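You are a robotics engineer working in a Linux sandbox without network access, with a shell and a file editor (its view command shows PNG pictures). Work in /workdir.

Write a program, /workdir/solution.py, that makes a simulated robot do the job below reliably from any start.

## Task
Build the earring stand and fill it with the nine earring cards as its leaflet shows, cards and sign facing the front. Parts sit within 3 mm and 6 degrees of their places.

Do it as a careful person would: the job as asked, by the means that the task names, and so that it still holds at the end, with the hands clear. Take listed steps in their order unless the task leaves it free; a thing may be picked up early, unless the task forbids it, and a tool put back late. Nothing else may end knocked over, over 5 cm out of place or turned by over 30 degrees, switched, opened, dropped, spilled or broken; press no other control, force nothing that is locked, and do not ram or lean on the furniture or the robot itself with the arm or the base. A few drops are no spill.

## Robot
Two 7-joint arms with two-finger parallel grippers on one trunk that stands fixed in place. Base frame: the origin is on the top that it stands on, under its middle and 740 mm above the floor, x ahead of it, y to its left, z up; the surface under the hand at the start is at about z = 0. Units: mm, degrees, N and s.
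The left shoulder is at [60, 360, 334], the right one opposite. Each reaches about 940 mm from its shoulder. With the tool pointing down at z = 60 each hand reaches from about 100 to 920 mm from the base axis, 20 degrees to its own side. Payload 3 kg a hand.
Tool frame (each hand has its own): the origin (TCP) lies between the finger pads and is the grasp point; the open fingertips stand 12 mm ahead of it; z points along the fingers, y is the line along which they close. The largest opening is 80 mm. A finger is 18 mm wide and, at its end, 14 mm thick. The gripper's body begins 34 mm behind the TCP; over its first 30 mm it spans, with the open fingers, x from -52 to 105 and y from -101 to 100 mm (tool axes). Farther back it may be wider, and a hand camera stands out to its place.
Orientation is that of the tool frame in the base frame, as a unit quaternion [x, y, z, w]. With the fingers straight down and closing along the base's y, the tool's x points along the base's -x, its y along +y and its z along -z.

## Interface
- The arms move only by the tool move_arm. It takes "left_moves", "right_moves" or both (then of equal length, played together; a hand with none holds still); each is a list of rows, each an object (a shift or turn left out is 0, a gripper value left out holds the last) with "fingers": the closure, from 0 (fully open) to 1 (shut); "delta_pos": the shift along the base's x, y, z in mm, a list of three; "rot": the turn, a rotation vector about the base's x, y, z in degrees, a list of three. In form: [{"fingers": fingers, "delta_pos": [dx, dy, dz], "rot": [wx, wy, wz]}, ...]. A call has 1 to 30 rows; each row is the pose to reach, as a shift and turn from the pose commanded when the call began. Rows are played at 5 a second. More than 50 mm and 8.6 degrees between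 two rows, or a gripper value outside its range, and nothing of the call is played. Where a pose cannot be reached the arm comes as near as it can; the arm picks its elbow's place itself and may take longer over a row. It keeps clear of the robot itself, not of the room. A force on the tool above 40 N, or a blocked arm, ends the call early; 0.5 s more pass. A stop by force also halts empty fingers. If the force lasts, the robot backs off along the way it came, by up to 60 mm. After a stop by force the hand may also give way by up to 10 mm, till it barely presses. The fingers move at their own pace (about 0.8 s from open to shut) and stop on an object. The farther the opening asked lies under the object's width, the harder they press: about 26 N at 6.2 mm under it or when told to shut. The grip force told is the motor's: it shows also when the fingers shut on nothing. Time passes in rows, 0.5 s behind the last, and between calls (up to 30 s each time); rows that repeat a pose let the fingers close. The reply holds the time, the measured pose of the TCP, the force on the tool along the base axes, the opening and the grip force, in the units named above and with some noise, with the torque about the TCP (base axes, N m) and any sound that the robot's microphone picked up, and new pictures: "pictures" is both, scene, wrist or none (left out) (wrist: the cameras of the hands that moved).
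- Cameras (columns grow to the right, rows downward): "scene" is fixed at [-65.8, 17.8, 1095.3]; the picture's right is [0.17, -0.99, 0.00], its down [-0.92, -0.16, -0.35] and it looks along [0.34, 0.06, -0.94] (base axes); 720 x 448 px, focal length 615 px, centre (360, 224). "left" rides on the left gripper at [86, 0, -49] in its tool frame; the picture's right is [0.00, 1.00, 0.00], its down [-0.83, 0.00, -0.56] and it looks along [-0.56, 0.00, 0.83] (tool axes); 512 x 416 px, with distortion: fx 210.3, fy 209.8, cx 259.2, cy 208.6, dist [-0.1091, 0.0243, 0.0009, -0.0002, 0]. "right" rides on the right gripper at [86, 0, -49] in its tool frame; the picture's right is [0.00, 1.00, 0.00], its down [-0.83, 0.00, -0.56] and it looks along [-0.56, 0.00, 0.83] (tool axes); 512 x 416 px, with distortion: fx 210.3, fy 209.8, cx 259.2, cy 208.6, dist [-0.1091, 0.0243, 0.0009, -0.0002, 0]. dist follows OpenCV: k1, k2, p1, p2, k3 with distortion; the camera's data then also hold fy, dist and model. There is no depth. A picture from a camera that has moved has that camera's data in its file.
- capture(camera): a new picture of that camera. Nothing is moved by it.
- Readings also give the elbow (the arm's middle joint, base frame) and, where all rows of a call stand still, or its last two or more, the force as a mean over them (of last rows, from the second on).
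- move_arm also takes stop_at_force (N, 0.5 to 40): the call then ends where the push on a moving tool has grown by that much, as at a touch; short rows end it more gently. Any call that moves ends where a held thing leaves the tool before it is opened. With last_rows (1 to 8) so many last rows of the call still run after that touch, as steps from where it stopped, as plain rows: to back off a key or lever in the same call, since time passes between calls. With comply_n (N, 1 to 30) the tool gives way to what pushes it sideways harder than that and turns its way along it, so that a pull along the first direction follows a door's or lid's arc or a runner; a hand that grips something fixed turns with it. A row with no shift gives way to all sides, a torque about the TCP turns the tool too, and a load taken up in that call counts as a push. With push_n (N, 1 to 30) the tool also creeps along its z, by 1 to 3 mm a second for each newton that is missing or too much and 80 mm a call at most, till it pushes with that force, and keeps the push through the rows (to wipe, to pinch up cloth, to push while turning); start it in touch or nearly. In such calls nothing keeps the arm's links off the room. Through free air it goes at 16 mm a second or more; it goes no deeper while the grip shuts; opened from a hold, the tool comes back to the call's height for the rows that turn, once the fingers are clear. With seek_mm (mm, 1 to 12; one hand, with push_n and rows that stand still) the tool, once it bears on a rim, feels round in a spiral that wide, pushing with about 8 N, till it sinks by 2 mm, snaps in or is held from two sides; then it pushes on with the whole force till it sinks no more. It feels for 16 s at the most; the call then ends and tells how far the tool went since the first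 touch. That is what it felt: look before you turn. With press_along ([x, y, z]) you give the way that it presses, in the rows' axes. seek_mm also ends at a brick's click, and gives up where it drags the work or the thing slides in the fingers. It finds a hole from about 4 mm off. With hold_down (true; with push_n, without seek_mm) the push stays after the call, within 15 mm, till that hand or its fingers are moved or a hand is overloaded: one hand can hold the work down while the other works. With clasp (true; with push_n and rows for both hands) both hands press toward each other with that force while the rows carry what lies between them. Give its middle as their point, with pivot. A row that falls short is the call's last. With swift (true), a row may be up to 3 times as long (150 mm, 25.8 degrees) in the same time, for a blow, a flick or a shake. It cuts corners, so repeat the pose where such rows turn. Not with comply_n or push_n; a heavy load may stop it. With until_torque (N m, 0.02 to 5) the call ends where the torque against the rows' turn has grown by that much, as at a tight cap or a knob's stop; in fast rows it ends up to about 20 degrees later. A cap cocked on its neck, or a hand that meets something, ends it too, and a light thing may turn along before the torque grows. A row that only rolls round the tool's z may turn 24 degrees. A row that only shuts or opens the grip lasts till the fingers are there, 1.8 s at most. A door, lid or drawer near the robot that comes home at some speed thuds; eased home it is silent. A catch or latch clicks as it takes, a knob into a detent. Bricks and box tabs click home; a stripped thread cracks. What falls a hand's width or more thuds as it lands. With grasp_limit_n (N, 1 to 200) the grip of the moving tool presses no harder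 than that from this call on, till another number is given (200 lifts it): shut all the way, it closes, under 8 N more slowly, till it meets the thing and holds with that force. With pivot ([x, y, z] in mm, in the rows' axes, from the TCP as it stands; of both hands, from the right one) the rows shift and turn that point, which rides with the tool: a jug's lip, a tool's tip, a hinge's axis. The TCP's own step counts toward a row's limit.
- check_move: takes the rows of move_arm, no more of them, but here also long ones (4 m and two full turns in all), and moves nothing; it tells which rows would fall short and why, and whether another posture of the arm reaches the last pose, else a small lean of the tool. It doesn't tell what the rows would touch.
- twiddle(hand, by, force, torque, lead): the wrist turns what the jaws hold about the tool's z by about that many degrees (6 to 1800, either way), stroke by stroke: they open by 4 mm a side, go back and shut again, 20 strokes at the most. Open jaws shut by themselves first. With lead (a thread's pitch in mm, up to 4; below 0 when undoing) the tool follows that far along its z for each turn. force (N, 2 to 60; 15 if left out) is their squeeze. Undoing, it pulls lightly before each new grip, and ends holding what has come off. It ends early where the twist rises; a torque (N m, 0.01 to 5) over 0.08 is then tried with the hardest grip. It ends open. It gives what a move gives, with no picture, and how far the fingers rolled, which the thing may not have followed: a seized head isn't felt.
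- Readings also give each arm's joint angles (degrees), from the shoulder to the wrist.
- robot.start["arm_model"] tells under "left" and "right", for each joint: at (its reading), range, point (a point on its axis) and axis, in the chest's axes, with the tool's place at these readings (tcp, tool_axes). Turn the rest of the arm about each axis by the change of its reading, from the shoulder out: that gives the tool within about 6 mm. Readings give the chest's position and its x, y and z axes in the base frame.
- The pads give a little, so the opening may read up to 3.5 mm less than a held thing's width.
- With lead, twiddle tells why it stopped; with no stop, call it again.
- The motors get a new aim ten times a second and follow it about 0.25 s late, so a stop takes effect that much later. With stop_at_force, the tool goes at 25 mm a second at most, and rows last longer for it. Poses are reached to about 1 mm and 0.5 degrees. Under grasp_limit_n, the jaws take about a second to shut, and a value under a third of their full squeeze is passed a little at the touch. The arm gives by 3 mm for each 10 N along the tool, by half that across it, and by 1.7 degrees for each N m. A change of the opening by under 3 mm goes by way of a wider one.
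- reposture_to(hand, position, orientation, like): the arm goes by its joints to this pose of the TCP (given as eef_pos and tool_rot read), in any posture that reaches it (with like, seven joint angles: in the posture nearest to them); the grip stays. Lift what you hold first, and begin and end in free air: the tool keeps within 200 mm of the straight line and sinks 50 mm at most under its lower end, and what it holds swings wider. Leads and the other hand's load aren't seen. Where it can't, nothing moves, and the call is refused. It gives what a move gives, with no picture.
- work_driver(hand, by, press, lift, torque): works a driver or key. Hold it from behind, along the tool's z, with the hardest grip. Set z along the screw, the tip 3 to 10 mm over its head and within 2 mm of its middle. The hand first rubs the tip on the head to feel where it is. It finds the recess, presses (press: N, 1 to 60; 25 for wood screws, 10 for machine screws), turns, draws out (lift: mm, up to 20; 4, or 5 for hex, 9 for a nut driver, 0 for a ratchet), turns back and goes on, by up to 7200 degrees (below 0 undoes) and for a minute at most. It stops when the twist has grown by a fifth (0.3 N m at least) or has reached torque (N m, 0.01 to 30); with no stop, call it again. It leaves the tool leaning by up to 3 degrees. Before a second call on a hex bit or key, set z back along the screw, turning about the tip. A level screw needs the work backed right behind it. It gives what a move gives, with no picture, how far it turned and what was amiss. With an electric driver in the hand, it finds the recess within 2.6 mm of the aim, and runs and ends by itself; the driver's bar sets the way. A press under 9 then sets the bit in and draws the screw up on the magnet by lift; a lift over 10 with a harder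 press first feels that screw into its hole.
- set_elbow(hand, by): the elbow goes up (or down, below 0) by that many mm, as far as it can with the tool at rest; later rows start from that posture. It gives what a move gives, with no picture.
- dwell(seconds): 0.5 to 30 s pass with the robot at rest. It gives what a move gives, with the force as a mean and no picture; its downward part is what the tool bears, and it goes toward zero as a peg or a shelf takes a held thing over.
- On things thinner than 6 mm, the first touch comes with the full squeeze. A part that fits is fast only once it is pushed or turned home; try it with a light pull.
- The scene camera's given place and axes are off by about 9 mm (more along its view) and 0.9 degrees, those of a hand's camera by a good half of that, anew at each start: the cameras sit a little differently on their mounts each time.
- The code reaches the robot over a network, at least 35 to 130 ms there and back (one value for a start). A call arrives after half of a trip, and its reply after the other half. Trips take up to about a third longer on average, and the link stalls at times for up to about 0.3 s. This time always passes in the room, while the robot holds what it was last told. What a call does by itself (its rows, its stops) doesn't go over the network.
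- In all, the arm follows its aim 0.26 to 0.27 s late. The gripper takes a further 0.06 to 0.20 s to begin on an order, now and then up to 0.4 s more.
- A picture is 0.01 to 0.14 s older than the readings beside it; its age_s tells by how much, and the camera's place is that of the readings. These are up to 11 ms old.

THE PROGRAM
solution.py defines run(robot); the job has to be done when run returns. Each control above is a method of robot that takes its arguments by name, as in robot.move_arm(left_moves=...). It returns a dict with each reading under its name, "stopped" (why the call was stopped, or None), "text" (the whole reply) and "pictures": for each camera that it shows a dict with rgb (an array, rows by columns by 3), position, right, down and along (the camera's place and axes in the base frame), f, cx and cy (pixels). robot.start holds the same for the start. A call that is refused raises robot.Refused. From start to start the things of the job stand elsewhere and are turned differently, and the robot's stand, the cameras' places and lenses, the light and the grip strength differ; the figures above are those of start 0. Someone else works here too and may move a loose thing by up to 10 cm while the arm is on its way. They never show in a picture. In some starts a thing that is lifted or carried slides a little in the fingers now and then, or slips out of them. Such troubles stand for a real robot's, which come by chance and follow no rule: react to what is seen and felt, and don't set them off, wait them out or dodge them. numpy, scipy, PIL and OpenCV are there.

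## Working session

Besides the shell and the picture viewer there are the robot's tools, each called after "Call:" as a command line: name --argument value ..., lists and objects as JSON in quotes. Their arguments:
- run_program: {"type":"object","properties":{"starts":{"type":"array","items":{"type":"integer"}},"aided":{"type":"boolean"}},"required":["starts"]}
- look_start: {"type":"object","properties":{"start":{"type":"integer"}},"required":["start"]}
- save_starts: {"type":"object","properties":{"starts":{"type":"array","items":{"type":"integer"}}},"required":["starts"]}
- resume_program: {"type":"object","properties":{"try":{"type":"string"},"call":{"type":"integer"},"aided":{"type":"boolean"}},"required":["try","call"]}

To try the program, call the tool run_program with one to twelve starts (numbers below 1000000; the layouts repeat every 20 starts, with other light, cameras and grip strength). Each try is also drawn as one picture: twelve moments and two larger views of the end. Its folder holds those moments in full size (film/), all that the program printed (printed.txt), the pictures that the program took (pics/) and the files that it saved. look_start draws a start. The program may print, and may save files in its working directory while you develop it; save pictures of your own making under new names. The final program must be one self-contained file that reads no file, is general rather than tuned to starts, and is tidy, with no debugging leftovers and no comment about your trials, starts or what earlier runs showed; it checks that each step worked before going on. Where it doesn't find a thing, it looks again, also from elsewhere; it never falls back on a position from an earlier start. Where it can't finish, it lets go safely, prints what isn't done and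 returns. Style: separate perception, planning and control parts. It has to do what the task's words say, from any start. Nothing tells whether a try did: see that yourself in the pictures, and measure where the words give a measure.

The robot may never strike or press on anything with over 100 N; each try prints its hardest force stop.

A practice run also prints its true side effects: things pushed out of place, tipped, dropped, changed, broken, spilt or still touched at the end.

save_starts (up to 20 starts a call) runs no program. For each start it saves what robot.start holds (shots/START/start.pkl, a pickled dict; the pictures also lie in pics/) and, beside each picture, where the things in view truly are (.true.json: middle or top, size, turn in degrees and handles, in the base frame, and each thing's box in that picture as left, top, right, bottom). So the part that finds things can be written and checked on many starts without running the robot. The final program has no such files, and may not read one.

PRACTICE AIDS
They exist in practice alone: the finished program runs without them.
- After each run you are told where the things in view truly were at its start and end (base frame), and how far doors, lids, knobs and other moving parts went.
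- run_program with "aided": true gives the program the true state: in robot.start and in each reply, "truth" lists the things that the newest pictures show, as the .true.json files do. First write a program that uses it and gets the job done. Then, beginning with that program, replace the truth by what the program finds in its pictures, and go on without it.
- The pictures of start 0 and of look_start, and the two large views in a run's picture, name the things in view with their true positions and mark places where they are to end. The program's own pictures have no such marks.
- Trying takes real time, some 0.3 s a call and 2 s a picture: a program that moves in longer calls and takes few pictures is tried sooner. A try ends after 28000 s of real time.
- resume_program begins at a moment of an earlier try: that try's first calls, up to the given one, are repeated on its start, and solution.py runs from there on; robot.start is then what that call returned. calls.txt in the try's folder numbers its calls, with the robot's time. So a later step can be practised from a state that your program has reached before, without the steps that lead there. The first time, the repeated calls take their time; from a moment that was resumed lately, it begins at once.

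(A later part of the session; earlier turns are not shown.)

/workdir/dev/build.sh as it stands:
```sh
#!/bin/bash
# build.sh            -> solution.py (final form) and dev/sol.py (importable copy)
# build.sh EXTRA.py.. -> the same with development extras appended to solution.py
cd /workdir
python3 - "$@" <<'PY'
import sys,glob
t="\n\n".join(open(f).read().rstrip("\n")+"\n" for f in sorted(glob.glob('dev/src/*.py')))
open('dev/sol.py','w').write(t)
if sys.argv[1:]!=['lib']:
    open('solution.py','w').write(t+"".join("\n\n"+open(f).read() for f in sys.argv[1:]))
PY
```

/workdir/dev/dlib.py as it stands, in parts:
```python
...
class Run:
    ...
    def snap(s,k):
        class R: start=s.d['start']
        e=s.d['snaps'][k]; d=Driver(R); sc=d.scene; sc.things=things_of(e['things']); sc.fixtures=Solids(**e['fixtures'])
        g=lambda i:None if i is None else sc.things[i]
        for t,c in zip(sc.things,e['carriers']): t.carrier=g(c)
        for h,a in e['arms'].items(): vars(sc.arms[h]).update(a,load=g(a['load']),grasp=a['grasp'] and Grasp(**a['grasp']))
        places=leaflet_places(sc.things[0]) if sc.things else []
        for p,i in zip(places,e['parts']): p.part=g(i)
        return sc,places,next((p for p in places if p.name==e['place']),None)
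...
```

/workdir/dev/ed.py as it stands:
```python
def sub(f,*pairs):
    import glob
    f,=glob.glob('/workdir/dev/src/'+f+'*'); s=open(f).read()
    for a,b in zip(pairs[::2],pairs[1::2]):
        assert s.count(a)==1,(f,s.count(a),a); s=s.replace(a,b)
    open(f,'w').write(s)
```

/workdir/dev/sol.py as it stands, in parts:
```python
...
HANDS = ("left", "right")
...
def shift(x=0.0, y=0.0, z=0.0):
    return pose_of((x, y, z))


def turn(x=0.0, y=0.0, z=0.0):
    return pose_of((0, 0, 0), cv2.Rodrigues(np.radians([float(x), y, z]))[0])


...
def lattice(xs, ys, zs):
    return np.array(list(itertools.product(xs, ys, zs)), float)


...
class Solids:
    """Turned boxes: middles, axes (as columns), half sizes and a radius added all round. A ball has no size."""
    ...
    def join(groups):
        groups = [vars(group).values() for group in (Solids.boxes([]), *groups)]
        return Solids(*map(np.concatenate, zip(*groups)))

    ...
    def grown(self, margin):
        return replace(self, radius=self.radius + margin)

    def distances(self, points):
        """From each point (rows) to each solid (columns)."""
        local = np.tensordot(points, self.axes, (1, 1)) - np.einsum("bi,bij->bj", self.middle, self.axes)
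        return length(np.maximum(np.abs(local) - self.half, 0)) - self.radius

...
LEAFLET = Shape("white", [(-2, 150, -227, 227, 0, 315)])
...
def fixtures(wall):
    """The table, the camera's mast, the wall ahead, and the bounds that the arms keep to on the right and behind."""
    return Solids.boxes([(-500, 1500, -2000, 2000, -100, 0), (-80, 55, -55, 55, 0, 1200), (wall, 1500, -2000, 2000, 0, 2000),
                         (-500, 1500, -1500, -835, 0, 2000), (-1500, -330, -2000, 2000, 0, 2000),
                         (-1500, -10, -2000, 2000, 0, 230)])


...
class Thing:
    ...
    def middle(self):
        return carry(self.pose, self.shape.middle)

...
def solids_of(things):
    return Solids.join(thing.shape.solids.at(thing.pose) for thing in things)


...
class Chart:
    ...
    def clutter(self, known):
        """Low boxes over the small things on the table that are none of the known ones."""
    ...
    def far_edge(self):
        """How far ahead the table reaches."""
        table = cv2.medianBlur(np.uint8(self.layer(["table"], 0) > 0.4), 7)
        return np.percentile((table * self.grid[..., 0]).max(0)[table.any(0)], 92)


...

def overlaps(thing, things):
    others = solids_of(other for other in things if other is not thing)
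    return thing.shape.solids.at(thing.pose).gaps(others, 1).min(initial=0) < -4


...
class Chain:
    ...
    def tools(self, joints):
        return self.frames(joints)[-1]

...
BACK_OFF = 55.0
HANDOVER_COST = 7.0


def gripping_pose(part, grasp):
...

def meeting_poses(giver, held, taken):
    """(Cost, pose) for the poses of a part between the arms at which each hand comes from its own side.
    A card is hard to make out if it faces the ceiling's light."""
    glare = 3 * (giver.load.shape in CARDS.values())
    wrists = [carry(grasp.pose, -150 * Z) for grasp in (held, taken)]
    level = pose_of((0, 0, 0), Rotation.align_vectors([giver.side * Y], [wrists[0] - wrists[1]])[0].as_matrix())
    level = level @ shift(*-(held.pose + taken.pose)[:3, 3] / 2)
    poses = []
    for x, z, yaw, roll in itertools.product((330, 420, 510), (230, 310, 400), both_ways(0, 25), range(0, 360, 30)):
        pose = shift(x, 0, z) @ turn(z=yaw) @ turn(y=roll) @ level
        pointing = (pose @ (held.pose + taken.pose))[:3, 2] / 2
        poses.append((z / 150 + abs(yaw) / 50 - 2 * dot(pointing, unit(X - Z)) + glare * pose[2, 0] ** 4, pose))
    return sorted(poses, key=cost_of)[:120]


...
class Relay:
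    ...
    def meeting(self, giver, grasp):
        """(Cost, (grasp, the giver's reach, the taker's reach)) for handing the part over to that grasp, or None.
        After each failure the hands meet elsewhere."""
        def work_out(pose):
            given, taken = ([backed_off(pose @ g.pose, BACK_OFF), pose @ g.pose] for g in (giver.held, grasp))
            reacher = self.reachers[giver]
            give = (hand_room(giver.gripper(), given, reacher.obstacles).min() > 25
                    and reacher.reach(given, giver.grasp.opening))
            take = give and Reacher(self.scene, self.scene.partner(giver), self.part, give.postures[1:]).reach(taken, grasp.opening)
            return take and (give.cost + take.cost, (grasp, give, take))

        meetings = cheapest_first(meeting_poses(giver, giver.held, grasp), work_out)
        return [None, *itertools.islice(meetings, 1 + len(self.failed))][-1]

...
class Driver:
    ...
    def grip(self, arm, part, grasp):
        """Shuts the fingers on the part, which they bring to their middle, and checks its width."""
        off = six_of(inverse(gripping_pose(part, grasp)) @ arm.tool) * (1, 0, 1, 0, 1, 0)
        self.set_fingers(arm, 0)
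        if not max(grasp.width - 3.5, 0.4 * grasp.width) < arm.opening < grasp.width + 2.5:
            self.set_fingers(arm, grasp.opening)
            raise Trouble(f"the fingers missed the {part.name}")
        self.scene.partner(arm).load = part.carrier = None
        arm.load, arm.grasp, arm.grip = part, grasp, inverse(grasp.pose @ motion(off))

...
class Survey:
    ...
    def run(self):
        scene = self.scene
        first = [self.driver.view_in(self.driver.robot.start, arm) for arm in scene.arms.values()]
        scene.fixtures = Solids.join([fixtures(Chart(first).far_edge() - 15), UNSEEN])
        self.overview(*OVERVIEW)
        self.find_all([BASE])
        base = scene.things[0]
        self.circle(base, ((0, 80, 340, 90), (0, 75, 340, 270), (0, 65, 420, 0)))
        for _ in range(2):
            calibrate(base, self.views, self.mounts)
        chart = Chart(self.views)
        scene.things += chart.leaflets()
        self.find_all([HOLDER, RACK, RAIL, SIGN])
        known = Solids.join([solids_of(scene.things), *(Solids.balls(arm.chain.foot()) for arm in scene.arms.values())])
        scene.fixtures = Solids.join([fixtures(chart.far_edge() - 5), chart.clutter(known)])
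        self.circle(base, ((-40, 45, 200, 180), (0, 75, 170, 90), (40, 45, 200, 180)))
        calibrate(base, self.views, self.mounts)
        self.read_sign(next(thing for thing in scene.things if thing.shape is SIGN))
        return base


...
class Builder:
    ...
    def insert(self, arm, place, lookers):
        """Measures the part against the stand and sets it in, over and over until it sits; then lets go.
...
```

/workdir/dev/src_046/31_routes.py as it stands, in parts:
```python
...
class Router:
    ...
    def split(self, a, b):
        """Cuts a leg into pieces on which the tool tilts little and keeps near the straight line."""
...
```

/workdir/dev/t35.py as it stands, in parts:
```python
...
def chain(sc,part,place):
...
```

View /workdir/view/a.png

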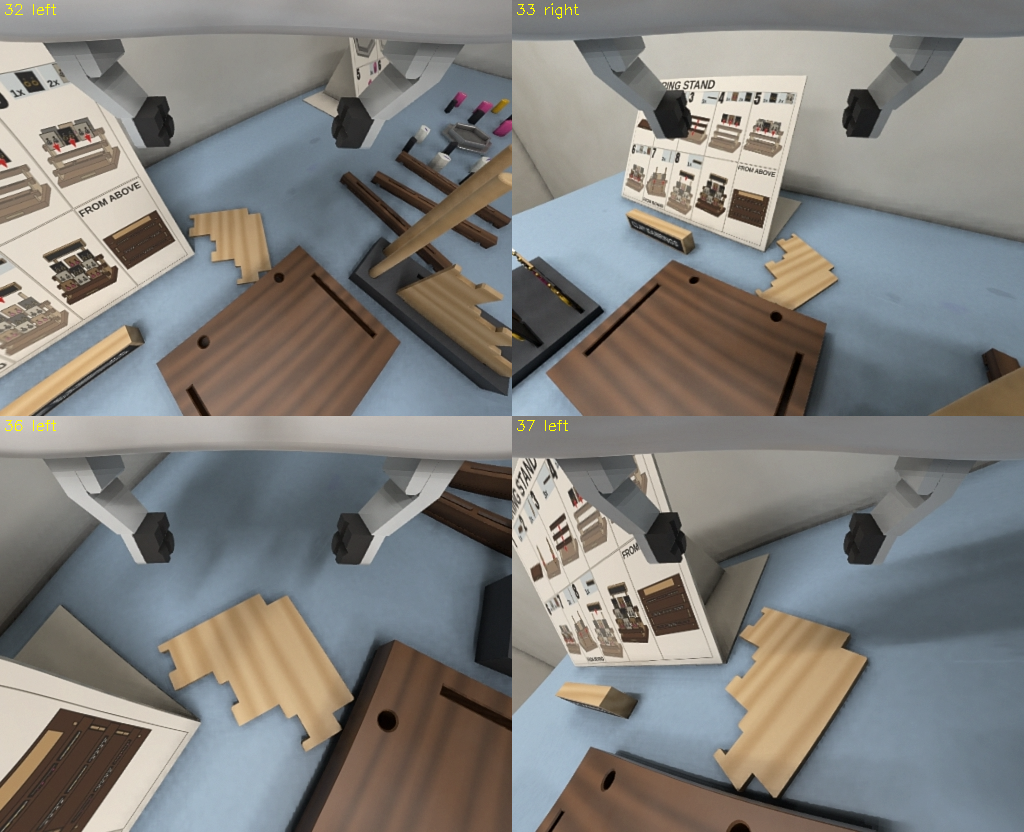

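```bash
cd /workdir; cat > dev/t44.py <<'E'
import sys; sys.path.insert(0,'/workdir/dev')
from dlib import *
import collections
seen={}
for d in sorted(glob.glob('/workdir/runs/%s_start*'%sys.argv[1])):
    n=os.path.basename(d); s=int(n.split('start')[1]); seen[s%20]='%d_%d'%(int(n[:3]),s)
for lay,name in sorted(seen.items()):
    r=Run(name); sc,pl,_=r.snap(0); cl=sc.fixtures[6:]
    pts=lattice(range(150,600,10),range(-900,900,10),[5]); inside=pts[cl.distances(pts).min(1)<1]
    shut={h:False for h in HANDS}; tot=0; near=collections.Counter(); t0=0
    for c in r.d['calls']:
        if 't' not in c: continue
        dt=c['t']-t0; t0=c['t']
        for h in HANDS:
            rows=c['kw'].get(h+'_moves')
            if rows and 'fingers' in rows[0]: shut[h]=rows[0]['fingers']==1
            if shut[h]:
                J=np.linspace(c['before'][h],c['after'][h],9); P=sc.arms[h].chain.tools(J)[:,:3,3]
                dist=cl.distances(P*(1,1,0)+5*Z).min(1); tot+=dt
                for lim in (50,100,150,200): near[lim]+=dt*np.mean(dist<lim)
    print(lay,name,'base y %.0f'%sc.things[0].middle[1],'clutter',inside.min(0)[:2] if len(inside) else None,inside.max(0)[:2] if len(inside) else None,'loaded %.0f s'%tot,{k:round(v/tot,2) for k,v in near.items()})
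E
dev/py dev/t44.py '04[256]' | sed 's/np.float64//g'; sed -n 1,201p dev/src/31_routes.py
```

```text
AMPLE = 30.0


def hand_room(gripper, tools, obstacles, enough=AMPLE):
    """The gap round the gripper at each of the poses."""
    return gripper.at(tools).gaps(obstacles, enough).reshape(len(tools), -1).min(1)


def link_gaps(chain, joints, gripper, obstacles):
    """For each posture the gaps of the arm's links to each obstacle, to each other and to the gripper."""
    balls, tools = chain.balls(joints), chain.tools(joints)
    outer = obstacles.distances(balls[..., :3].reshape(-1, 3)).reshape(*balls.shape[:2], -1) - balls[..., 3:]
    trunk = np.concatenate([np.tile(chain.foot(), (len(balls), 1, 1)), balls[:, :7] + (0, 0, 0, 14)], axis=1)
    wrist = balls[:, -7:, None]
    folded = length(wrist[..., :3] - trunk[:, None, :, :3]) - wrist[..., 3] - trunk[:, None, :, 3]
    local = (trunk[..., :3] - tools[:, None, :3, 3]) @ tools[:, :3, :3]
    own = gripper.distances(local.reshape(-1, 3)).reshape(*trunk.shape[:2], -1) - trunk[..., 3:]
    return np.c_[outer.min(1), folded.min((1, 2)) - 2, own.min(1) - 10]


def nearest_posture(chain, tool, joints):
    postures = chain.postures(tool)
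    return postures[length(postures - joints).argmin()] if len(postures) else None


def best_postures(arm, tools, gripper, obstacles):
    """The cost and the postures of the easiest way through a row of nearby poses, or None."""
    rows = [arm.chain.postures(tools[0])]
    for before, tool in zip(tools, tools[1:]):
        postures = arm.chain.postures(tool)
        if not len(postures) or not len(rows[0]):
            return None
        change = length(rows[-1][:, None] - postures)
        smooth = change.min(1) < 8 + np.dot(apart(before, tool), (0.5, 2.5))
        rows = [row[smooth] for row in rows + [postures[change.argmin(1)]]]
    if not len(rows[0]):
        return None
    cost = np.max([arm.chain.strain(row) for row in rows], axis=0) + length(rows[-1] - arm.joints) / 400
    order = np.argsort(cost)[::len(cost) // 24 + 1]
    room = np.min([link_gaps(arm.chain, row[order], gripper, obstacles) for row in rows], axis=(0, 2))
    cost = np.where(room > 4, cost[order] + 4 * np.maximum(1 - room / AMPLE, 0) ** 2, np.inf)
    return (cost.min(), [row[order[cost.argmin()]] for row in rows]) if np.isfinite(cost.min()) else None


def cost_of(option):
    return option[0]


def cheapest_first(options, work_out):
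    """Takes (rough cost, option) in rising order and yields (cost, result) in rising order.
    work_out(option) gives (further cost, result) or None, and is put off as long as can be."""
    ready = []
    for index, (rough, option) in enumerate(options):
        while ready and ready[0][0] <= rough + 0.5:
            yield heapq.heappop(ready)[::2]
        found = work_out(option)
        if found:
            heapq.heappush(ready, (rough + found[0], index, found[1]))
    yield from (entry[::2] for entry in sorted(ready))


class Router:
    """Finds a way for one arm to a goal, as a row of postures between which its joints turn evenly.
    `barred` are pairs of postures between which the robot has refused to move.
    It keeps away from the postures in which the arm has met something."""
    ROOMY, TIGHT = (24, 14), (13, 6)
    SWEEP = np.array([1.5, 1.5, 1.0, 1.0, 0.6, 0.6, 0.35])

    def __init__(self, scene, arm, goal, barred=()):
        self.chain, self.ends, self.barred = arm.chain, np.array([arm.joints, goal]), barred
        self.gripper, self.obstacles = arm.gripper(), scene.obstacles(arm)
        self.shunned = np.reshape([joints for joints in arm.knocks if np.abs(joints - arm.joints).max() > 8], (-1, 1, 7))
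        self.end_gaps = [np.minimum(gaps, np.maximum(gaps.min(1, keepdims=True), 4)) for gaps in self.gaps(self.ends)]

    def gaps(self, joints):
        """The gripper's and the links' gaps to each obstacle, for each posture."""
        hand = self.gripper.at(self.chain.tools(joints)).gaps(self.obstacles, AMPLE)
        return hand.reshape(len(joints), -1, hand.shape[1]).min(1), link_gaps(self.chain, joints, self.gripper, self.obstacles)

    def are_clear(self, joints, margins):
        """Which postures keep the margins. Near a tight end less will do, and next to nothing only
        toward those obstacles that are as close at that end."""
        gone = np.abs(joints[:, None] - self.ends).max(-1, keepdims=True)
        clear = [np.all(gaps > np.clip(end + 0.3 * gone - 4, np.minimum(end - 1, 3), margin).min(1), axis=1)
                 for gaps, end, margin in zip(self.gaps(joints), self.end_gaps, margins)]
        return np.all([*clear, *(np.abs(joints - self.shunned).max(-1) > 8)], axis=0)

    def free_share(self, a, b, margins):
        """How much of the way from a to b keeps the margins."""
        shares = np.linspace(0, 1, int(np.abs(b - a).max() / 2.5) + 3)
        near_ends = shares[1] * np.array([0.25, 0.55, 1.5])
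        shares, free = np.sort(np.r_[shares, near_ends, 1 - near_ends]), 0
        for joints in filter(len, np.split(a + (b - a) * shares[1:, None], (6, 18))):
            clear = self.are_clear(joints, margins)
            free += np.argmin([*clear, False])
            if not clear.all():
                break
        return shares[free]

    def is_barred(self, a, b):
        return any(np.abs(np.subtract(leg, pair)).max() < 0.1 * np.abs(leg[1] - leg[0]).max() + 1
                   for pair in self.barred for leg in itertools.pairwise([a, *self.split(a, b)]))

    def shortened(self, path, margins):
        """The path without those postures that can be left out. Its own legs count as free."""
        if len(path) < 3:
            return path
        skips = (k for k in range(len(path) - 1, 1, -1)
                 if not self.is_barred(path[0], path[k]) and self.free_share(path[0], path[k], margins) == 1)
        return path[:1] + self.shortened(path[next(skips, 1):], margins)

    def plain_path(self, margins):
        """A path that goes straight, or that lifts the tool at either end; or None."""
        lifted = [[nearest_posture(self.chain, shift(z=lift) @ self.chain.tools(end)[0], end) for lift in (0, 40, 100, 180)]
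                  for end in self.ends]
        lifted = [[joints for joints in row if joints is not None and self.free_share(end, joints, margins) == 1]
                  for end, row in zip(self.ends, lifted)]
        return next(([self.ends[0], a, b, self.ends[1]] for a, b in itertools.product(*lifted)
                     if not self.is_barred(a, b) and self.free_share(a, b, margins) == 1), None)

    def grow(self, tree, toward, margins):
        """Lengthens the nearest of the tree's paths toward a posture. Returns how much of the way was free."""
        path = tree[length((np.array([path[-1] for path in tree]) - toward) * self.SWEEP).argmin()]
        share = 0 if self.is_barred(path[-1], toward) else self.free_share(path[-1], toward, margins)
        if share == 1 or share * np.abs(toward - path[-1]).max() > 4:
            tree.append(path + [path[-1] + (toward - path[-1]) * (1 if share == 1 else 0.75 * share)])
        return share

    def winding_path(self, margins, trials):
        """Grows a tree of paths at random from either end until the two meet. Returns that path, or None."""
        random = np.random.default_rng(len(self.barred))
        trees = [[[end]] for end in self.ends]
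        for one, other in itertools.islice(itertools.cycle((trees, trees[::-1])), trials):
            joints = random.normal(one[random.integers(len(one))][-1], random.choice((8, 20, 50)) / np.sqrt(self.SWEEP))
            if (self.grow(one, np.clip(joints, self.chain.low + 8, self.chain.high - 8), margins)
                    and self.grow(other, one[-1][-1], margins) == 1):
                return trees[0][-1] + trees[1][-1][-2::-1]
        return None

    def route(self):
        for margins, trials in ((self.ROOMY, 400), (self.TIGHT, 1500)):
            if path := self.plain_path(margins) or self.winding_path(margins, trials):
                path = self.shortened(path, margins)
                return [joints for leg in itertools.pairwise(path) for joints in self.split(*leg)]
        return None

    def split(self, a, b):
        """Cuts a leg into pieces on which the tool tilts little and keeps near the straight line."""
        tools = self.chain.tools(np.linspace(a, b, 9))
        places, ups = tools[:, :3, 3], tools[:, 2, :3]
        bow = length(places - np.linspace(places[0], places[-1], 9)).max()
        if bow < 120 and (ups @ ups[0]).min() > 0.9 and places[:, 2].min() > min(places[0, 2], places[-1, 2]) - 30:
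            return [b]
        return self.split(a, (a + b) / 2) + self.split((a + b) / 2, b)


@dataclass
class Sight:
    """A wish for a picture: of which points, along which compass direction and dip, and from how far.
    `swing` tells how freely the direction may differ, `roll_cost` how firm the wish for the camera's roll is."""
    points: np.ndarray
    azimuth: float
    dip: float
    distance: float
    swing: float = 30.0
    roll: float = 180.0
    roll_cost: float = 0.3


def showing(arm):
    """The posture in which the arm shows its load to the other: the front, if it is open which way round it is."""
    turned_away = (arm.chain.tools(SHOWING)[0] @ arm.grip)[1, 0] * arm.side < 0
    return np.r_[SHOWING[:6], SHOWING[6] - 180] if turned_away and arm.load.open_flips else SHOWING


def face_sights(part):
    """Wishes for a picture of either broad side of a part in the air."""
    normal = part.pose[:3, part.shape.size.argmin()]
    return [Sight(carry(part.pose, part.shape.inner[:12]), np.degrees(np.arctan2(y, x)),
                  np.clip(np.degrees(np.arcsin(-z)), 20, 70), 110 + part.shape.size.max() / 2) for x, y, z in (normal, -normal)]


def viewpoints(scene, arm, sight, subjects, partner_postures):
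    """Yields (cost, posture) for pictures that come near the wish. The subjects don't count as hiding the points."""
    obstacles, gripper = scene.obstacles(arm, (), partner_postures), arm.gripper()
    cover = Solids.join([solids_of(thing for thing in scene.things if thing not in subjects), scene.partner(arm).solids()])
    points = np.reshape(sight.points, (-1, 3))
    rolls = {sight.roll + off: sight.roll_cost * abs(off) / 90 for off in range(-135, 181, 45)}
    to_tool = np.array([turn(y=90) @ turn(z=roll - 90) @ turn(x=-15) @ inverse(arm.mount) for roll in rolls])
    options = []
    for swung, dipped, farther in itertools.product(np.arange(-2, 2.1, 0.5), (-12, 0, 12, 24), (1, 1.3, 1.7)):
        eye = (shift(*points.mean(0)) @ turn(z=sight.azimuth + swung * sight.swing) @ turn(y=sight.dip + dipped)
               @ shift(-sight.distance * farther))
        cost = swung ** 2 + (dipped / 15) ** 2 + 4 * (farther - 1) + 8 * cover.hide(eye[:3, 3], points).mean()
        options += [(cost + extra, tool) for extra, tool in zip(rolls.values(), eye @ to_tool)]

    def work_out(tool):
        found = hand_room(gripper, [tool], obstacles)[0] > 18 and best_postures(arm, [tool], gripper, obstacles)
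        return found and (found[0], found[1][0])

    return cheapest_first(sorted(options, key=cost_of), work_out)Traceback (most recent call last):
  File "/workdir/dev/t44.py", line 8, in <module>
    r=Run(name); sc,pl,_=r.snap(0); cl=sc.fixtures[6:]
                                       ~~~~~~~~~~~^^^^
TypeError: 'Solids' object is not subscriptable
```

```bash
cd /workdir; sed -n 85,190p dev/src/00_geometry.py; sed -n 95,164p dev/src/30_kinematics.py; sed -n 60,105p dev/src/22_find.py
```

```text
def lattice(xs, ys, zs):
    return np.array(list(itertools.product(xs, ys, zs)), float)


def both_ways(*values):
    return sorted({side * value for value in values for side in SIDES})


def heading(pose):
    return np.degrees(np.arctan2(pose[1, 0], pose[0, 0]))


def dot(a, b):
    return np.einsum("...i,...i->...", a, b)


def length(vectors):
    return np.sqrt(dot(vectors, vectors))


def unit(vectors):
    return vectors / np.maximum(length(vectors), 1e-9)[..., None]


@dataclass
class Solids:
    """Turned boxes: middles, axes (as columns), half sizes and a radius added all round. A ball has no size."""
    middle: np.ndarray
    axes: np.ndarray
    half: np.ndarray
    radius: np.ndarray

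    @staticmethod
    def boxes(spans):
        """From rows of (x from, x to, y from, y to, z from, z to)."""
        spans = np.array(spans, float).reshape(-1, 3, 2)
        return Solids(spans.mean(2), np.tile(np.eye(3), (len(spans), 1, 1)), np.abs(np.diff(spans)[..., 0]) / 2,
                      np.zeros(len(spans)))

    @staticmethod
    def balls(rows):
        """From rows of (x, y, z, radius)."""
        rows = np.reshape(rows, (-1, 4))
        return Solids.boxes(np.repeat(rows[:, :3], 2, axis=1)).grown(rows[:, 3])

    @staticmethod
    def join(groups):
        groups = [vars(group).values() for group in (Solids.boxes([]), *groups)]
        return Solids(*map(np.concatenate, zip(*groups)))

    def at(self, poses):
        """These solids at one pose, or at each of several poses."""
        poses = np.reshape(poses, (-1, 1, 4, 4))
        middle = (poses[..., :3, :3] @ self.middle[..., None])[..., 0] + poses[..., :3, 3]
        return Solids(middle.reshape(-1, 3), (poses[..., :3, :3] @ self.axes).reshape(-1, 3, 3),
                      np.tile(self.half, (len(poses), 1)), np.tile(self.radius, len(poses)))

    def grown(self, margin):
        return replace(self, radius=self.radius + margin)

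    def distances(self, points):
        """From each point (rows) to each solid (columns)."""
        local = np.tensordot(points, self.axes, (1, 1)) - np.einsum("bi,bij->bj", self.middle, self.axes)
        return length(np.maximum(np.abs(local) - self.half, 0)) - self.radius

    def gaps(self, others, enough):
        """From each solid (rows) to each of the others (columns): below 0 the overlap, and `enough` at the most."""
        gaps = others.distances(self.middle) - (length(self.half) + self.radius)[:, None]
        i, j = np.nonzero(gaps < enough)
        a, b = self.half[i], others.half[j]
        rot = self.axes[i].transpose(0, 2, 1) @ others.axes[j]
        t = np.einsum("ni,nij->nj", others.middle[j] - self.middle[i], self.axes[i])
        size = np.abs(rot)
        gap = np.maximum(np.abs(t) - a - dot(size, b[:, None]),
                         np.abs(np.einsum("ni,nij->nj", t, rot)) - b - np.einsum("ni,nij->nj", a, size)).max(1)
        for (m, m1, m2), (n, n1, n2) in itertools.product(((0, 1, 2), (1, 2, 0), (2, 0, 1)), repeat=2):
            sine = np.hypot(rot[:, m1, n], rot[:, m2, n])
            across = (np.abs(t[:, m2] * rot[:, m1, n] - t[:, m1] * rot[:, m2, n])
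                      - a[:, m1] * size[:, m2, n] - a[:, m2] * size[:, m1, n]
                      - b[:, n1] * size[:, m, n2] - b[:, n2] * size[:, m, n1])
            gap = np.where(sine > 0.05, np.maximum(gap, across / np.maximum(sine, 0.05)), gap)
        gap = np.maximum(gap, length(np.maximum(np.abs(t) - a, 0)) - length(b))
        gaps[i, j] = np.maximum(gaps[i, j], gap - self.radius[i] - others.radius[j])
        return np.minimum(gaps, enough)

    def hide(self, eye, points):
        """Which of the points lie behind a solid, seen from the eye."""
        return self.free_shares(eye, points) < 1

    def free_shares(self, eye, points):
        """How much of the line from the eye to each point lies before the first solid."""
        shares = np.ones(len(points))
        rays = points - eye
        offset = self.middle - eye
        reach = length(self.half) + self.radius
        along = unit(rays) @ offset.T
        i, j = np.nonzero((dot(offset, offset) - along ** 2 < reach ** 2) & (along > -reach))
        origin = np.einsum("bi,bij->bj", -offset, self.axes)[j]
        ray = np.einsum("ni,nij->nj", rays[i], self.axes[j])
        ray[np.abs(ray) < 1e-9] = 1e-9
        middle, spread = -origin / ray, (self.half + self.radius[:, None])[j] / np.abs(ray)
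        enter, leave = (middle - spread).max(1, initial=0), (middle + spread).min(1, initial=1)
        np.minimum.at(shares, i[enter < leave], enter[enter < leave])
        return shares

    def strain(self, joints):
        """How awkward postures are: near the joints' ends, stretched out, or with the elbow far back or aside."""
        room = np.minimum(joints - self.low, self.high - joints)
        room[:, 3] = np.minimum(room[:, 3], (joints[:, 3] - 35) / 4)
        return (4 * np.sum(np.maximum(1 - room / (20, 20, 20, 10, 20, 12, 20), 0) ** 2, axis=1)
                + (joints[:, 2] / 80) ** 2 + (joints[:, 4] / 90) ** 2 + ((joints[:, 6] + 45) / 300) ** 2)


@dataclass(eq=False)
class Arm:
    """What is known of one arm. `aim` is the commanded pose, `grip` the pose of the load in the tool frame;
    `knocks` are the postures in which it has met something on its way."""
    hand: str
    chain: Chain
    mount: np.ndarray = field(default_factory=GIVEN_MOUNT.copy)
    tool: np.ndarray = None
    aim: np.ndarray = None
    joints: np.ndarray = None
    opening: float = WIDEST
    force: np.ndarray = None
    load: Thing = None
    grip: np.ndarray = None
    grasp: "Grasp" = None
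    knocks: list = field(default_factory=list)

    @property
    def side(self):
        return np.sign(self.chain.shoulder[1])

    @property
    def held(self):
        """The grasp as the load now lies in it."""
        slid = max(apart(self.grasp.pose, inverse(self.grip))) > 2.5
        return replace(self.grasp, pose=inverse(self.grip)) if slid else self.grasp

    def gripper(self):
        """The hand and its load, in the tool frame."""
        load = [self.load.shape.solids.at(self.grip)] if self.load else []
        return Solids.join([hand_solids(self.opening)] + load)

    def solids(self, joints=None, margin=0.0):
        """The arm as it stands or in a given posture, with a margin round its links."""
        tool = self.tool if joints is None else self.chain.tools(joints)
        links = np.r_[self.chain.foot(), self.chain.balls(self.joints if joints is None else joints)[0]]
        return Solids.join([Solids.balls(links).grown(margin), hand_solids(self.opening).at(tool)])


@dataclass
class Scene:
    arms: dict
    fixtures: Solids = None
    things: list = field(default_factory=list)

    def partner(self, arm):
        return self.arms[OTHER[arm.hand]]

    def loaded_arm(self):
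        return next((arm for arm in self.arms.values() if arm.load), None)

    def group(self, thing):
        """The thing's carrier with all that it carries."""
        carrier = thing.carrier or thing
        return [carrier] + [other for other in self.things if other.carrier is carrier]

    def obstacles(self, arm, without=(), partner_postures=None):
        """What the arm has to keep clear of. The other arm counts as it stands, or in the given postures."""
        things = [thing for thing in self.things if thing is not arm.load and thing not in without]
        partner = [self.partner(arm).solids(joints, 8.0) for joints in partner_postures or [None]]
        return Solids.join([self.fixtures, solids_of(things), *partner])
        centred = (shift() if attitude is None else attitude) @ shift(*-shape.middle)
        half = np.abs(carry(centred, shape.corners)).max(0)
        layer = self.layer([shape.material] + ["black"] * (shape is RACK), floor + half[2])
        gap = 3 + 0.5 * half[2]

        def score(cells):
            outside = (np.abs(cells) - half[:2]).max(-1)
            return mean_under(layer, outside < 1) - mean_under(layer, (outside > gap) & (outside < gap + 12))

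        for frame in self.peaks(score, range(-90, 90, 4), length(half[:2]) + gap + 15, half[:2] + 12, 0.15):
            yield frame @ shift(z=floor + half[2]) @ centred

    def leaflets(self):
        """White boards that lean back from a straight foot on the table."""
        white, table = self.layer(["white"], 0), self.layer(["table"], 0)
        half, limit = LEAFLET.high[1] - 12, self.far_edge() - 90

        def score(cells):
            along = np.abs(cells[..., 1]) < half
            board, before = along & (np.abs(cells[..., 0] - 20) < 20), along & (np.abs(cells[..., 0] + 12) < 12)
            return (mean_under(white, board) * (1 - mean_under(table, board)) * (1 - mean_under(white, before))
                    * (mean_under(table, before) > 0.45) * (self.grid[..., 0] < limit))

        return [Thing("leaflet", LEAFLET, frame @ turn(y=LEAFLET_LEAN))
                for frame in self.peaks(score, range(-24, 25, 2), half + 20, (200, 2 * half), 0.4)]

    def clutter(self, known):
        """Low boxes over the small things on the table that are none of the known ones."""
        table = self.layer(["table"], CLUTTER_HEIGHT / 2, known.grown(14), unseen=1.0)
        _, _, blobs, _ = cv2.connectedComponentsWithStats(cv2.medianBlur(np.uint8(table < 0.3), 3))
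        corners = [(self.grid[i, j], self.grid[i + rows - 1, j + columns - 1])
                   for j, i, columns, rows, area in blobs[1:] if area > 12 and max(rows, columns) < 60]
        return Solids.boxes([(a[0] - 4, b[0] + 4, a[1] - 4, b[1] + 4, 0, CLUTTER_HEIGHT) for a, b in corners
                             if known.distances([(a + b) / 2]).min() > 30])

    def far_edge(self):
        """How far ahead the table reaches."""
        table = cv2.medianBlur(np.uint8(self.layer(["table"], 0) > 0.4), 7)
        return np.percentile((table * self.grid[..., 0]).max(0)[table.any(0)], 92)


def base_at(pose):
    return [Thing("base", BASE, pose)]


def holder_at(pose):
```

```bash
cd /workdir; sed -i 's/cl=sc.fixtures\[6:\]/cl=Solids(*(v[6:] for v in vars(sc.fixtures).values()))/' dev/t44.py; dev/py dev/t44.py '04[256]' | sed 's/np.float64//g'; grep -n "SHOWING\|PARKED =" dev/src/30_kinematics.py
```

```text
0 46_120 base y 80 clutter [ 260. -870.] [ 430. -400.] loaded 678 s {50: (0.0), 100: (0.01), 150: (0.02), 200: (0.03)}
1 46_121 base y -70 clutter [ 250. -890.] [ 430. -550.] loaded 877 s {50: (0.01), 100: (0.01), 150: (0.02), 200: (0.03)}
2 46_142 base y 430 clutter [ 260. -510.] [430. -60.] loaded 1220 s {50: (0.16), 100: (0.28), 150: (0.36), 200: (0.37)}
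3 45_103 base y 80 clutter [ 260. -870.] [ 430. -400.] loaded 571 s {50: (0.0), 100: (0.01), 150: (0.02), 200: (0.03)}
4 45_104 base y -70 clutter [ 260. -890.] [ 430. -550.] loaded 618 s {50: (0.01), 100: (0.02), 150: (0.03), 200: (0.04)}
5 45_105 base y -70 clutter [ 250. -890.] [ 430. -550.] loaded 892 s {50: (0.0), 100: (0.01), 150: (0.01), 200: (0.03)}
6 46_126 base y 30 clutter [ 250. -900.] [ 430. -450.] loaded 619 s {50: (0.01), 100: (0.01), 150: (0.02), 200: (0.21)}
7 45_107 base y 30 clutter [ 260. -900.] [ 430. -450.] loaded 555 s {50: (0.0), 100: (0.01), 150: (0.02), 200: (0.24)}
8 42_88 base y -20 clutter [ 260. -900.] [ 430. -500.] loaded 770 s {50: (0.0), 100: (0.01), 150: (0.01), 200: (0.03)}
9 46_129 base y -70 clutter [ 250. -900.] [ 430. -560.] loaded 656 s {50: (0.0), 100: (0.01), 150: (0.02), 200: (0.03)}
10 42_90 base y -20 clutter [ 250. -900.] [ 430. -500.] loaded 554 s {50: (0.0), 100: (0.01), 150: (0.02), 200: (0.03)}
11 46_131 base y 80 clutter [ 200. -870.] [ 380. -400.] loaded 643 s {50: (0.0), 100: (0.0), 150: (0.0), 200: (0.01)}
12 46_132 base y 431 clutter [ 260. -510.] [430. -50.] loaded 1324 s {50: (0.18), 100: (0.43), 150: (0.51), 200: (0.53)}
13 42_93 base y -70 clutter [ 250. -890.] [ 430. -550.] loaded 689 s {50: (0.0), 100: (0.01), 150: (0.02), 200: (0.04)}
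14 46_134 base y 330 clutter [ 260. -610.] [ 430. -150.] loaded 949 s {50: (0.01), 100: (0.01), 150: (0.09), 200: (0.27)}
15 45_115 base y 330 clutter [ 260. -610.] [ 430. -150.] loaded 849 s {50: (0.0), 100: (0.01), 150: (0.01), 200: (0.13)}
16 46_136 base y 31 clutter [ 260. -900.] [ 430. -450.] loaded 674 s {50: (0.0), 100: (0.01), 150: (0.01), 200: (0.19)}
17 46_137 base y 30 clutter [ 250. -900.] [ 430. -450.] loaded 747 s {50: (0.0), 100: (0.01), 150: (0.01), 200: (0.03)}
18 46_138 base y -20 clutter [ 260. -900.] [ 430. -500.] loaded 1556 s {50: (0.0), 100: (0.0), 150: (0.01), 200: (0.01)}
19 45_119 base y -70 clutter [ 250. -890.] [ 430. -550.] loaded 591 s {50: (0.0), 100: (0.01), 150: (0.01), 200: (0.03)}
11:PARKED = np.array([0.0, -45, 0, 95, 0, 110, -30])
12:SHOWING = np.array([42.0, -15, 0, 105, 0, 90, 42])
```

```bash
cd /workdir; cat /tmp/a.txt /tmp/b.txt | wc -l; grep -v '\[\]' /tmp/a.txt /tmp/b.txt; cat dev/t40.py; cat dev/src/32_grasps.py
```

```text
43
/tmp/b.txt:45_117 17 0 [('middle card on the middle rail', 'NONE', [216.0, 278.0])] 421s
# plays the whole job through on perturbed surveys
from dlib import *
def play(sc,steps):
    out=[]
    for step in steps:
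        cost,order=easiest_order(sc,step)
        for pl in order:
            o=next(fetches_for(sc,pl),None)
            if o: part=o[1][0]
            else:
                d=next(drags_for(sc,pl,[]),None); part=d[0] if d else spares_for(sc,pl)[0]
                out.append((pl.name,'drag' if d else 'NONE',part.middle.round()[:2].tolist()))
            part.pose=pl.at_rest(); part.carrier=pl.base; pl.part=part
    return out
def jiggle(sc,rng,mm,deg):
    for t in sc.things:
        if not t.carrier:
            m=shift(*rng.normal(0,mm,2))@turn_about(t.middle,z=rng.normal(0,deg))
            for u in sc.group(t): u.pose=m@u.pose
if __name__=='__main__':
  for seed in range(int(sys.argv[1])):
    for n in sys.argv[2:]:
        sc,_,_=Run(n).snap(0); jiggle(sc,np.random.default_rng([seed,int(n.split('_')[1])]),2,1); t=time.time()
        print(n,int(n.split('_')[1])%20,seed,play(sc,leaflet_steps(sc.things[0])),'%.0fs'%(time.time()-t),flush=True)
TILTS = both_ways(0, 8, 16, 21, 27, 35, 45, 60)
FEW_TILTS = both_ways(0, 25, 50)


@dataclass(eq=False)
class Grasp:
    """The tool's pose in a part's frame, the part's width between the fingers, and the opening to come with.
    With `rock` the hand comes leaning to one finger's side, and the closing fingers rock the part on its edge."""
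    pose: np.ndarray
    width: float
    opening: float
    cost: float
    rock: float = 0.0

    @property
    def edgewise(self):
        """Whether the fingers hold a plate by its edges."""
        return self.width > 40


def pinches(along, across, width, points, tilts=FEW_TILTS, spare=20.0):
    """Yields grasps that come along one axis and close across another, at points (x, y, z, cost)."""
    for (*point, cost), side, tilt in itertools.product(points, SIDES, tilts):
        pose = pose_of(point, np.c_[np.cross(side * across, along), side * across, along]) @ turn(y=tilt)
        yield Grasp(pose, width, min(width + spare, WIDEST), cost + (tilt / 40) ** 2)


def spread_out(x, offsets, z, cost=0.0):
    return [(x, y, z, cost + abs(y) / 25) for y in both_ways(*offsets)]


def cheek_grasps():
    yield from pinches(-Z, Y, 6, [(32, 0, 105, 0), (47, 0, 101, 0.7), (-14, 0, 74, 0.5), (-52, 0, 36, 2)], TILTS)
    yield from pinches(-X, Y, 6, [(51, 0, 100, 1), (51, 0, 65, 0), (51, 0, 32, 1)])
    yield from pinches(X, Y, 6, [(-51, 0, 32, 1)])
    yield from pinches(Z, Y, 6, [(-35, 0, 12, 1), (35, 0, 12, 1)])
    for side, (y, tilts, cost) in itertools.product(SIDES, ((1, both_ways(0, 25), 1), (FINGERTIP - 4, both_ways(0, 10), 3))):
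        yield from pinches(-side * Y, X, 41.2, [(43, side * y, 101, cost)], tilts)
        yield from pinches(-side * Y, Z, 52, [(-38, side * y, 26, cost + 1)], tilts)


def rail_grasps():
    yield from pinches(-Z, X, 18, spread_out(0, (0, 20, 40, 60, 74), 17.5), both_ways(0, 8, 16, 25), 14)
    yield from pinches(Z, X, 18, spread_out(0, (0, 40, 70), 1.5), both_ways(0, 20), 14)
    for side in SIDES:
        yield from pinches(-side * X, Z, 19, spread_out(8 * side, (0, 30, 70), 9.5), both_ways(0, 20), 14)


def post_grasps():
    for yaw in range(0, 180, 30):
        yield from pinches(-Z, radial(yaw), 12, [(0, 0, 196, 0)], both_ways(0, 12, 25, 45), 18)
        for side in SIDES:
            out = side * radial(yaw + 90)
            points = [(*(6.5 * out + z * Z), cost) for z, cost in ((194, 3), (106, 1), (50, 2), (15, 4))]
            yield from pinches(-out, radial(yaw), 12, points, both_ways(0, 20), 18)


def rocking(grasps):
    for grasp, rock in itertools.product(grasps, both_ways(7, 14, 20)):
        yield replace(grasp, rock=rock, opening=grasp.opening + abs(rock), cost=grasp.cost + abs(rock) / 5)


def sign_grasps():
    yield from pinches(-Z, X, 22, spread_out(0, (0, 20, 40), 27), TILTS, 18)
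    yield from rocking(pinches(-Z, X, 22, spread_out(0, (0, 20, 40), 27), [0], 18))
    yield from pinches(Z, X, 22, spread_out(0, (0, 40), 9))
    for side in SIDES:
        yield from pinches(-side * Y, X, 22, [(0, 68 * side, 18, 2)])
        points = spread_out(5 * side, (0, 40, 70), 18) + spread_out(16 * side, (0, 40), 18, 2)
        yield from pinches(-side * X, Z, 36, points, spare=12)
        yield from rocking(pinches(-side * X, Z, 36, points, [0], 12))


def card_grasps():
    yield from pinches(-Z, X, 1.5, spread_out(0, (0, 13), 62) + spread_out(0, (0, 13), 67, 0.8), TILTS)
    yield from pinches(-Z, X, 1.5, spread_out(0, (0, 13), 70, 3), both_ways(16, 21))
    yield from pinches(Z, X, 1.5, spread_out(0, (0, 13), 2, 0.5))
    yield from pinches(-Z, Y, 50, [(0, 0, 56, 2)], spare=16)
    for side in SIDES:
        yield from pinches(-side * Y, X, 1.5, [(0, 21 * side, 60, 1), (0, 21 * side, 8, 1)])
        yield from pinches(-side * Y, X, 1.5, [(0, 24 * side, 65, 1.5)], both_ways(24, 30))
        for x, cost in ((2, 2), (FINGERTIP - 2, 4)):
            yield from pinches(-side * X, Y, 50, [(side * x, 0, z, cost) for z in (14, 33)], [0], 16)
            yield from pinches(-side * X, Z, 66, [(side * x, 0, 33, cost + 1)], [0])


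def fitting(shape, grasps):
    """Those grasps at which nothing but the finger pads meets the part."""
    return [grasp for grasp in grasps
            if hand_room(Solids.join([HAND, CAMERA]), [grasp.pose], shape.solids)[0] > 4
            and (shape is POST or hand_room(finger_solids(grasp.width + 1), [grasp.pose], shape.solids)[0] > 0)]


@dataclass
class Handling:
    """How a kind of part is gripped and set in place."""
    grasps: list
    yaws: tuple        # turns about its upright that leave it the same
    depth: float       # from the first touch down to its seat
    push: float        # the force in N at which a descent stops
    sight: tuple       # azimuth to either side, dip and distance for the other hand's camera
    play: tuple = (0.6, 0.6, 0.8, 1.0, 1.0, 0.6)     # how far it may shift and turn in its seat
    fall: float = 1.5                                # how far above its seat it may be let go


HANDLING = {
    CHEEK: Handling(fitting(CHEEK, cheek_grasps()), (0,), 20, 9.0, (75, 30, 170)),
    RAIL: Handling(fitting(RAIL, rail_grasps()), (0, 180), 13, 5.0, (55, 30, 230)),
    POST: Handling(fitting(POST, post_grasps()), tuple(range(0, 360, 30)), 20, 7.0, (100, 30, 190)),
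    SIGN: Handling(fitting(SIGN, sign_grasps()), (0,), 20, 6.0, (50, 10, 190)),
    **dict.fromkeys(CARDS.values(), Handling(fitting(CARDS["hoop"], card_grasps()), (0,), 10, 3.5, (30, 25, 140),
                                             (0.6, 0.8, 0.8, 1.0, 3.0, 0.8), 3.5)),
}


def backed_off(tool, distance):
    return tool @ shift(z=-distance)


@functools.cache
def sharing(shape, grasp):
    """The grasps with which the other hand can come and hold a part that is held with this one."""
    grasps = HANDLING[shape].grasps
    hand = hand_solids(grasp.opening).at([grasp.pose, backed_off(grasp.pose, 30)])
    free = []
    for opening in {other.opening for other in grasps}:
        alike = [other for other in grasps if other.opening == opening]
        for distance in (0, 30):
            tools = [backed_off(other.pose, distance) for other in alike]
            alike = tools and list(itertools.compress(alike, hand_room(hand_solids(opening), tools, hand, 8) > 7))
        free += alike
    return free
```

```bash
cd /workdir; dev/py - <<'E'
import sys; sys.path.insert(0,'dev')
from ed import sub
sub('40','0.4 * grasp.width','0.3 * grasp.width')
sub('22','''def overlaps(thing, things):
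    others = solids_of(other for other in things if other is not thing)
''','''def overlaps(thing, things):
    """Whether the thing reaches into another one. A leaflet's box has room to spare."""
    others = Solids.join(solids_of([other]).grown(-15 * (other.shape is LEAFLET)) for other in things if other is not thing)
''')
sub('30','''    fixtures: Solids = None
    things''','''    fixtures: Solids = None
    things''','''    things: list = field(default_factory=list)

    def partner''','''    things: list = field(default_factory=list)
    meeting_y: float = 0.0

    def partner''')
sub('34','''def meeting_poses(giver, held, taken):''','''def meeting_line(clutter):
    """The y at which the hands meet: midway between the arms, but not over the small things of others."""
    return min(range(-140, 141, 20), key=lambda y: abs(y) - 2 * clutter.distances(lattice(MEETING_XS, [y], [0])).min(initial=150))


def meeting_poses(giver, held, taken, y):''',
'itertools.product((330, 420, 510), (230','itertools.product(MEETING_XS, (230',
'shift(x, 0, z) @ turn(z=yaw)','shift(x, y, z) @ turn(z=yaw)',
'HANDOVER_COST = 7.0\n','HANDOVER_COST = 7.0\nMEETING_XS = (330, 420, 510)\n',
'meeting_poses(giver, giver.held, grasp)','meeting_poses(giver, giver.held, grasp, self.scene.meeting_y)')
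sub('50','''        scene.fixtures = Solids.join([fixtures(chart.far_edge() - 5), chart.clutter(known)])
''','''        clutter = chart.clutter(known)
        scene.fixtures, scene.meeting_y = Solids.join([fixtures(chart.far_edge() - 5), clutter]), meeting_line(clutter)
''')
E
cat dev/mkres.py; cat dev/ed.py; sed -i "s/sc.fixtures=Solids(\*\*e\['fixtures'\])/sc.fixtures=Solids(**e['fixtures']); sc.meeting_y=meeting_line(Solids(*(v[6:] for v in e['fixtures'].values())))/" dev/dlib.py
dev/build.sh lib; dev/py - <<'E'
import sys; sys.path.insert(0,'dev')
from t40 import *
for d in sorted(glob.glob('runs/04[256]_start*')):
    n=os.path.basename(d); s=int(n.split('start')[1]); sc,_,_=Run('%d_%d'%(int(n[:3]),s)).snap(0); print((s%20,sc.meeting_y),end=' ')
E
```

```text
# mkres.py RUN:SNAP ... -> dev/x_res.py : restores the scene of the snapshot whose joints match robot.start
from dlib import *
import base64,zlib
S=[]
for a in sys.argv[1:]:
    n,k=a.split(':'); r=Run(n); S.append(dict(e=r.d['snaps'][int(k)],start={k:r.d['start'][k] for k in('arm_model','chest position')},tc={h:r.tc(h) for h in HANDS},js=[c['after'] for c in r.d['calls'] if 'after' in c and abs(c['snap']-int(k))<2]))
open('/workdir/dev/x_res.py','w').write('import base64,zlib\n_S=pickle.loads(zlib.decompress(base64.b64decode(%r)))\n'%base64.b64encode(zlib.compress(pickle.dumps(S)))+'''
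def restore(robot):
    s=min(_S,key=lambda s:min(sum(np.abs(np.subtract(j[h],robot.start[h+'_joint angles'])).sum() for h in HANDS) for j in s['js'])); e=s['e']
    robot.start={**s['start'],**robot.start,'pictures':s['tc']}; globals()['table_colour_in']=lambda c,*a,_f=table_colour_in:_f(c,*a) if isinstance(c,dict) else c
    d=Driver(robot); b=Builder(d); sc=d.scene
    sh=lambda k:Shape('white',[k]) if isinstance(k,tuple) else CARDS[k] if k in CARDS else globals()[k]
    sc.things=[Thing(n,sh(k),p.copy()) for n,k,p in e['things']]; sc.fixtures=Solids(**e['fixtures']); g=lambda i:None if i is None else sc.things[i]
    for t,c in zip(sc.things,e['carriers']): t.carrier=g(c)
    for h,a in e['arms'].items(): vars(sc.arms[h]).update(mount=a['mount'],grip=a['grip'],load=g(a['load']),grasp=a['grasp'] and Grasp(**a['grasp']))
    b.base=sc.things[0]; b.steps=leaflet_steps(b.base); places=list(itertools.chain(*b.steps))
    for p,i in zip(places,e['parts']): p.part=g(i)
    DBG.update(scene=sc,builder=b,place=e['place']); d.rest()
    if a:=sc.loaded_arm(): b.touched=a.load
    return b,next(p for p in places if p.name==e['place'])
''')
def sub(f,*pairs):
    import glob
    f,=glob.glob('/workdir/dev/src/'+f+'*'); s=open(f).read()
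    for a,b in zip(pairs[::2],pairs[1::2]):
        assert s.count(a)==1,(f,s.count(a),a); s=s.replace(a,b)
    open(f,'w').write(s)
(8, 0) (9, 0) (10, 0) (11, 0) (12, 100) (13, 0) (14, 0) (15, 0) (16, 0) (17, 0) (18, 0) (19, 0) (0, 0) (1, 0) (2, 100) (3, 0) (4, 0) (5, 0) (6, 0) (7, 0) (12, 100) (15, 0) (17, 0) (19, 0) (0, 0) (1, 0) (2, 100) (6, 0) (9, 0) (11, 0) (12, 100) (14, 0) (16, 0) (17, 0) (18, 0) (2, 100) 
```

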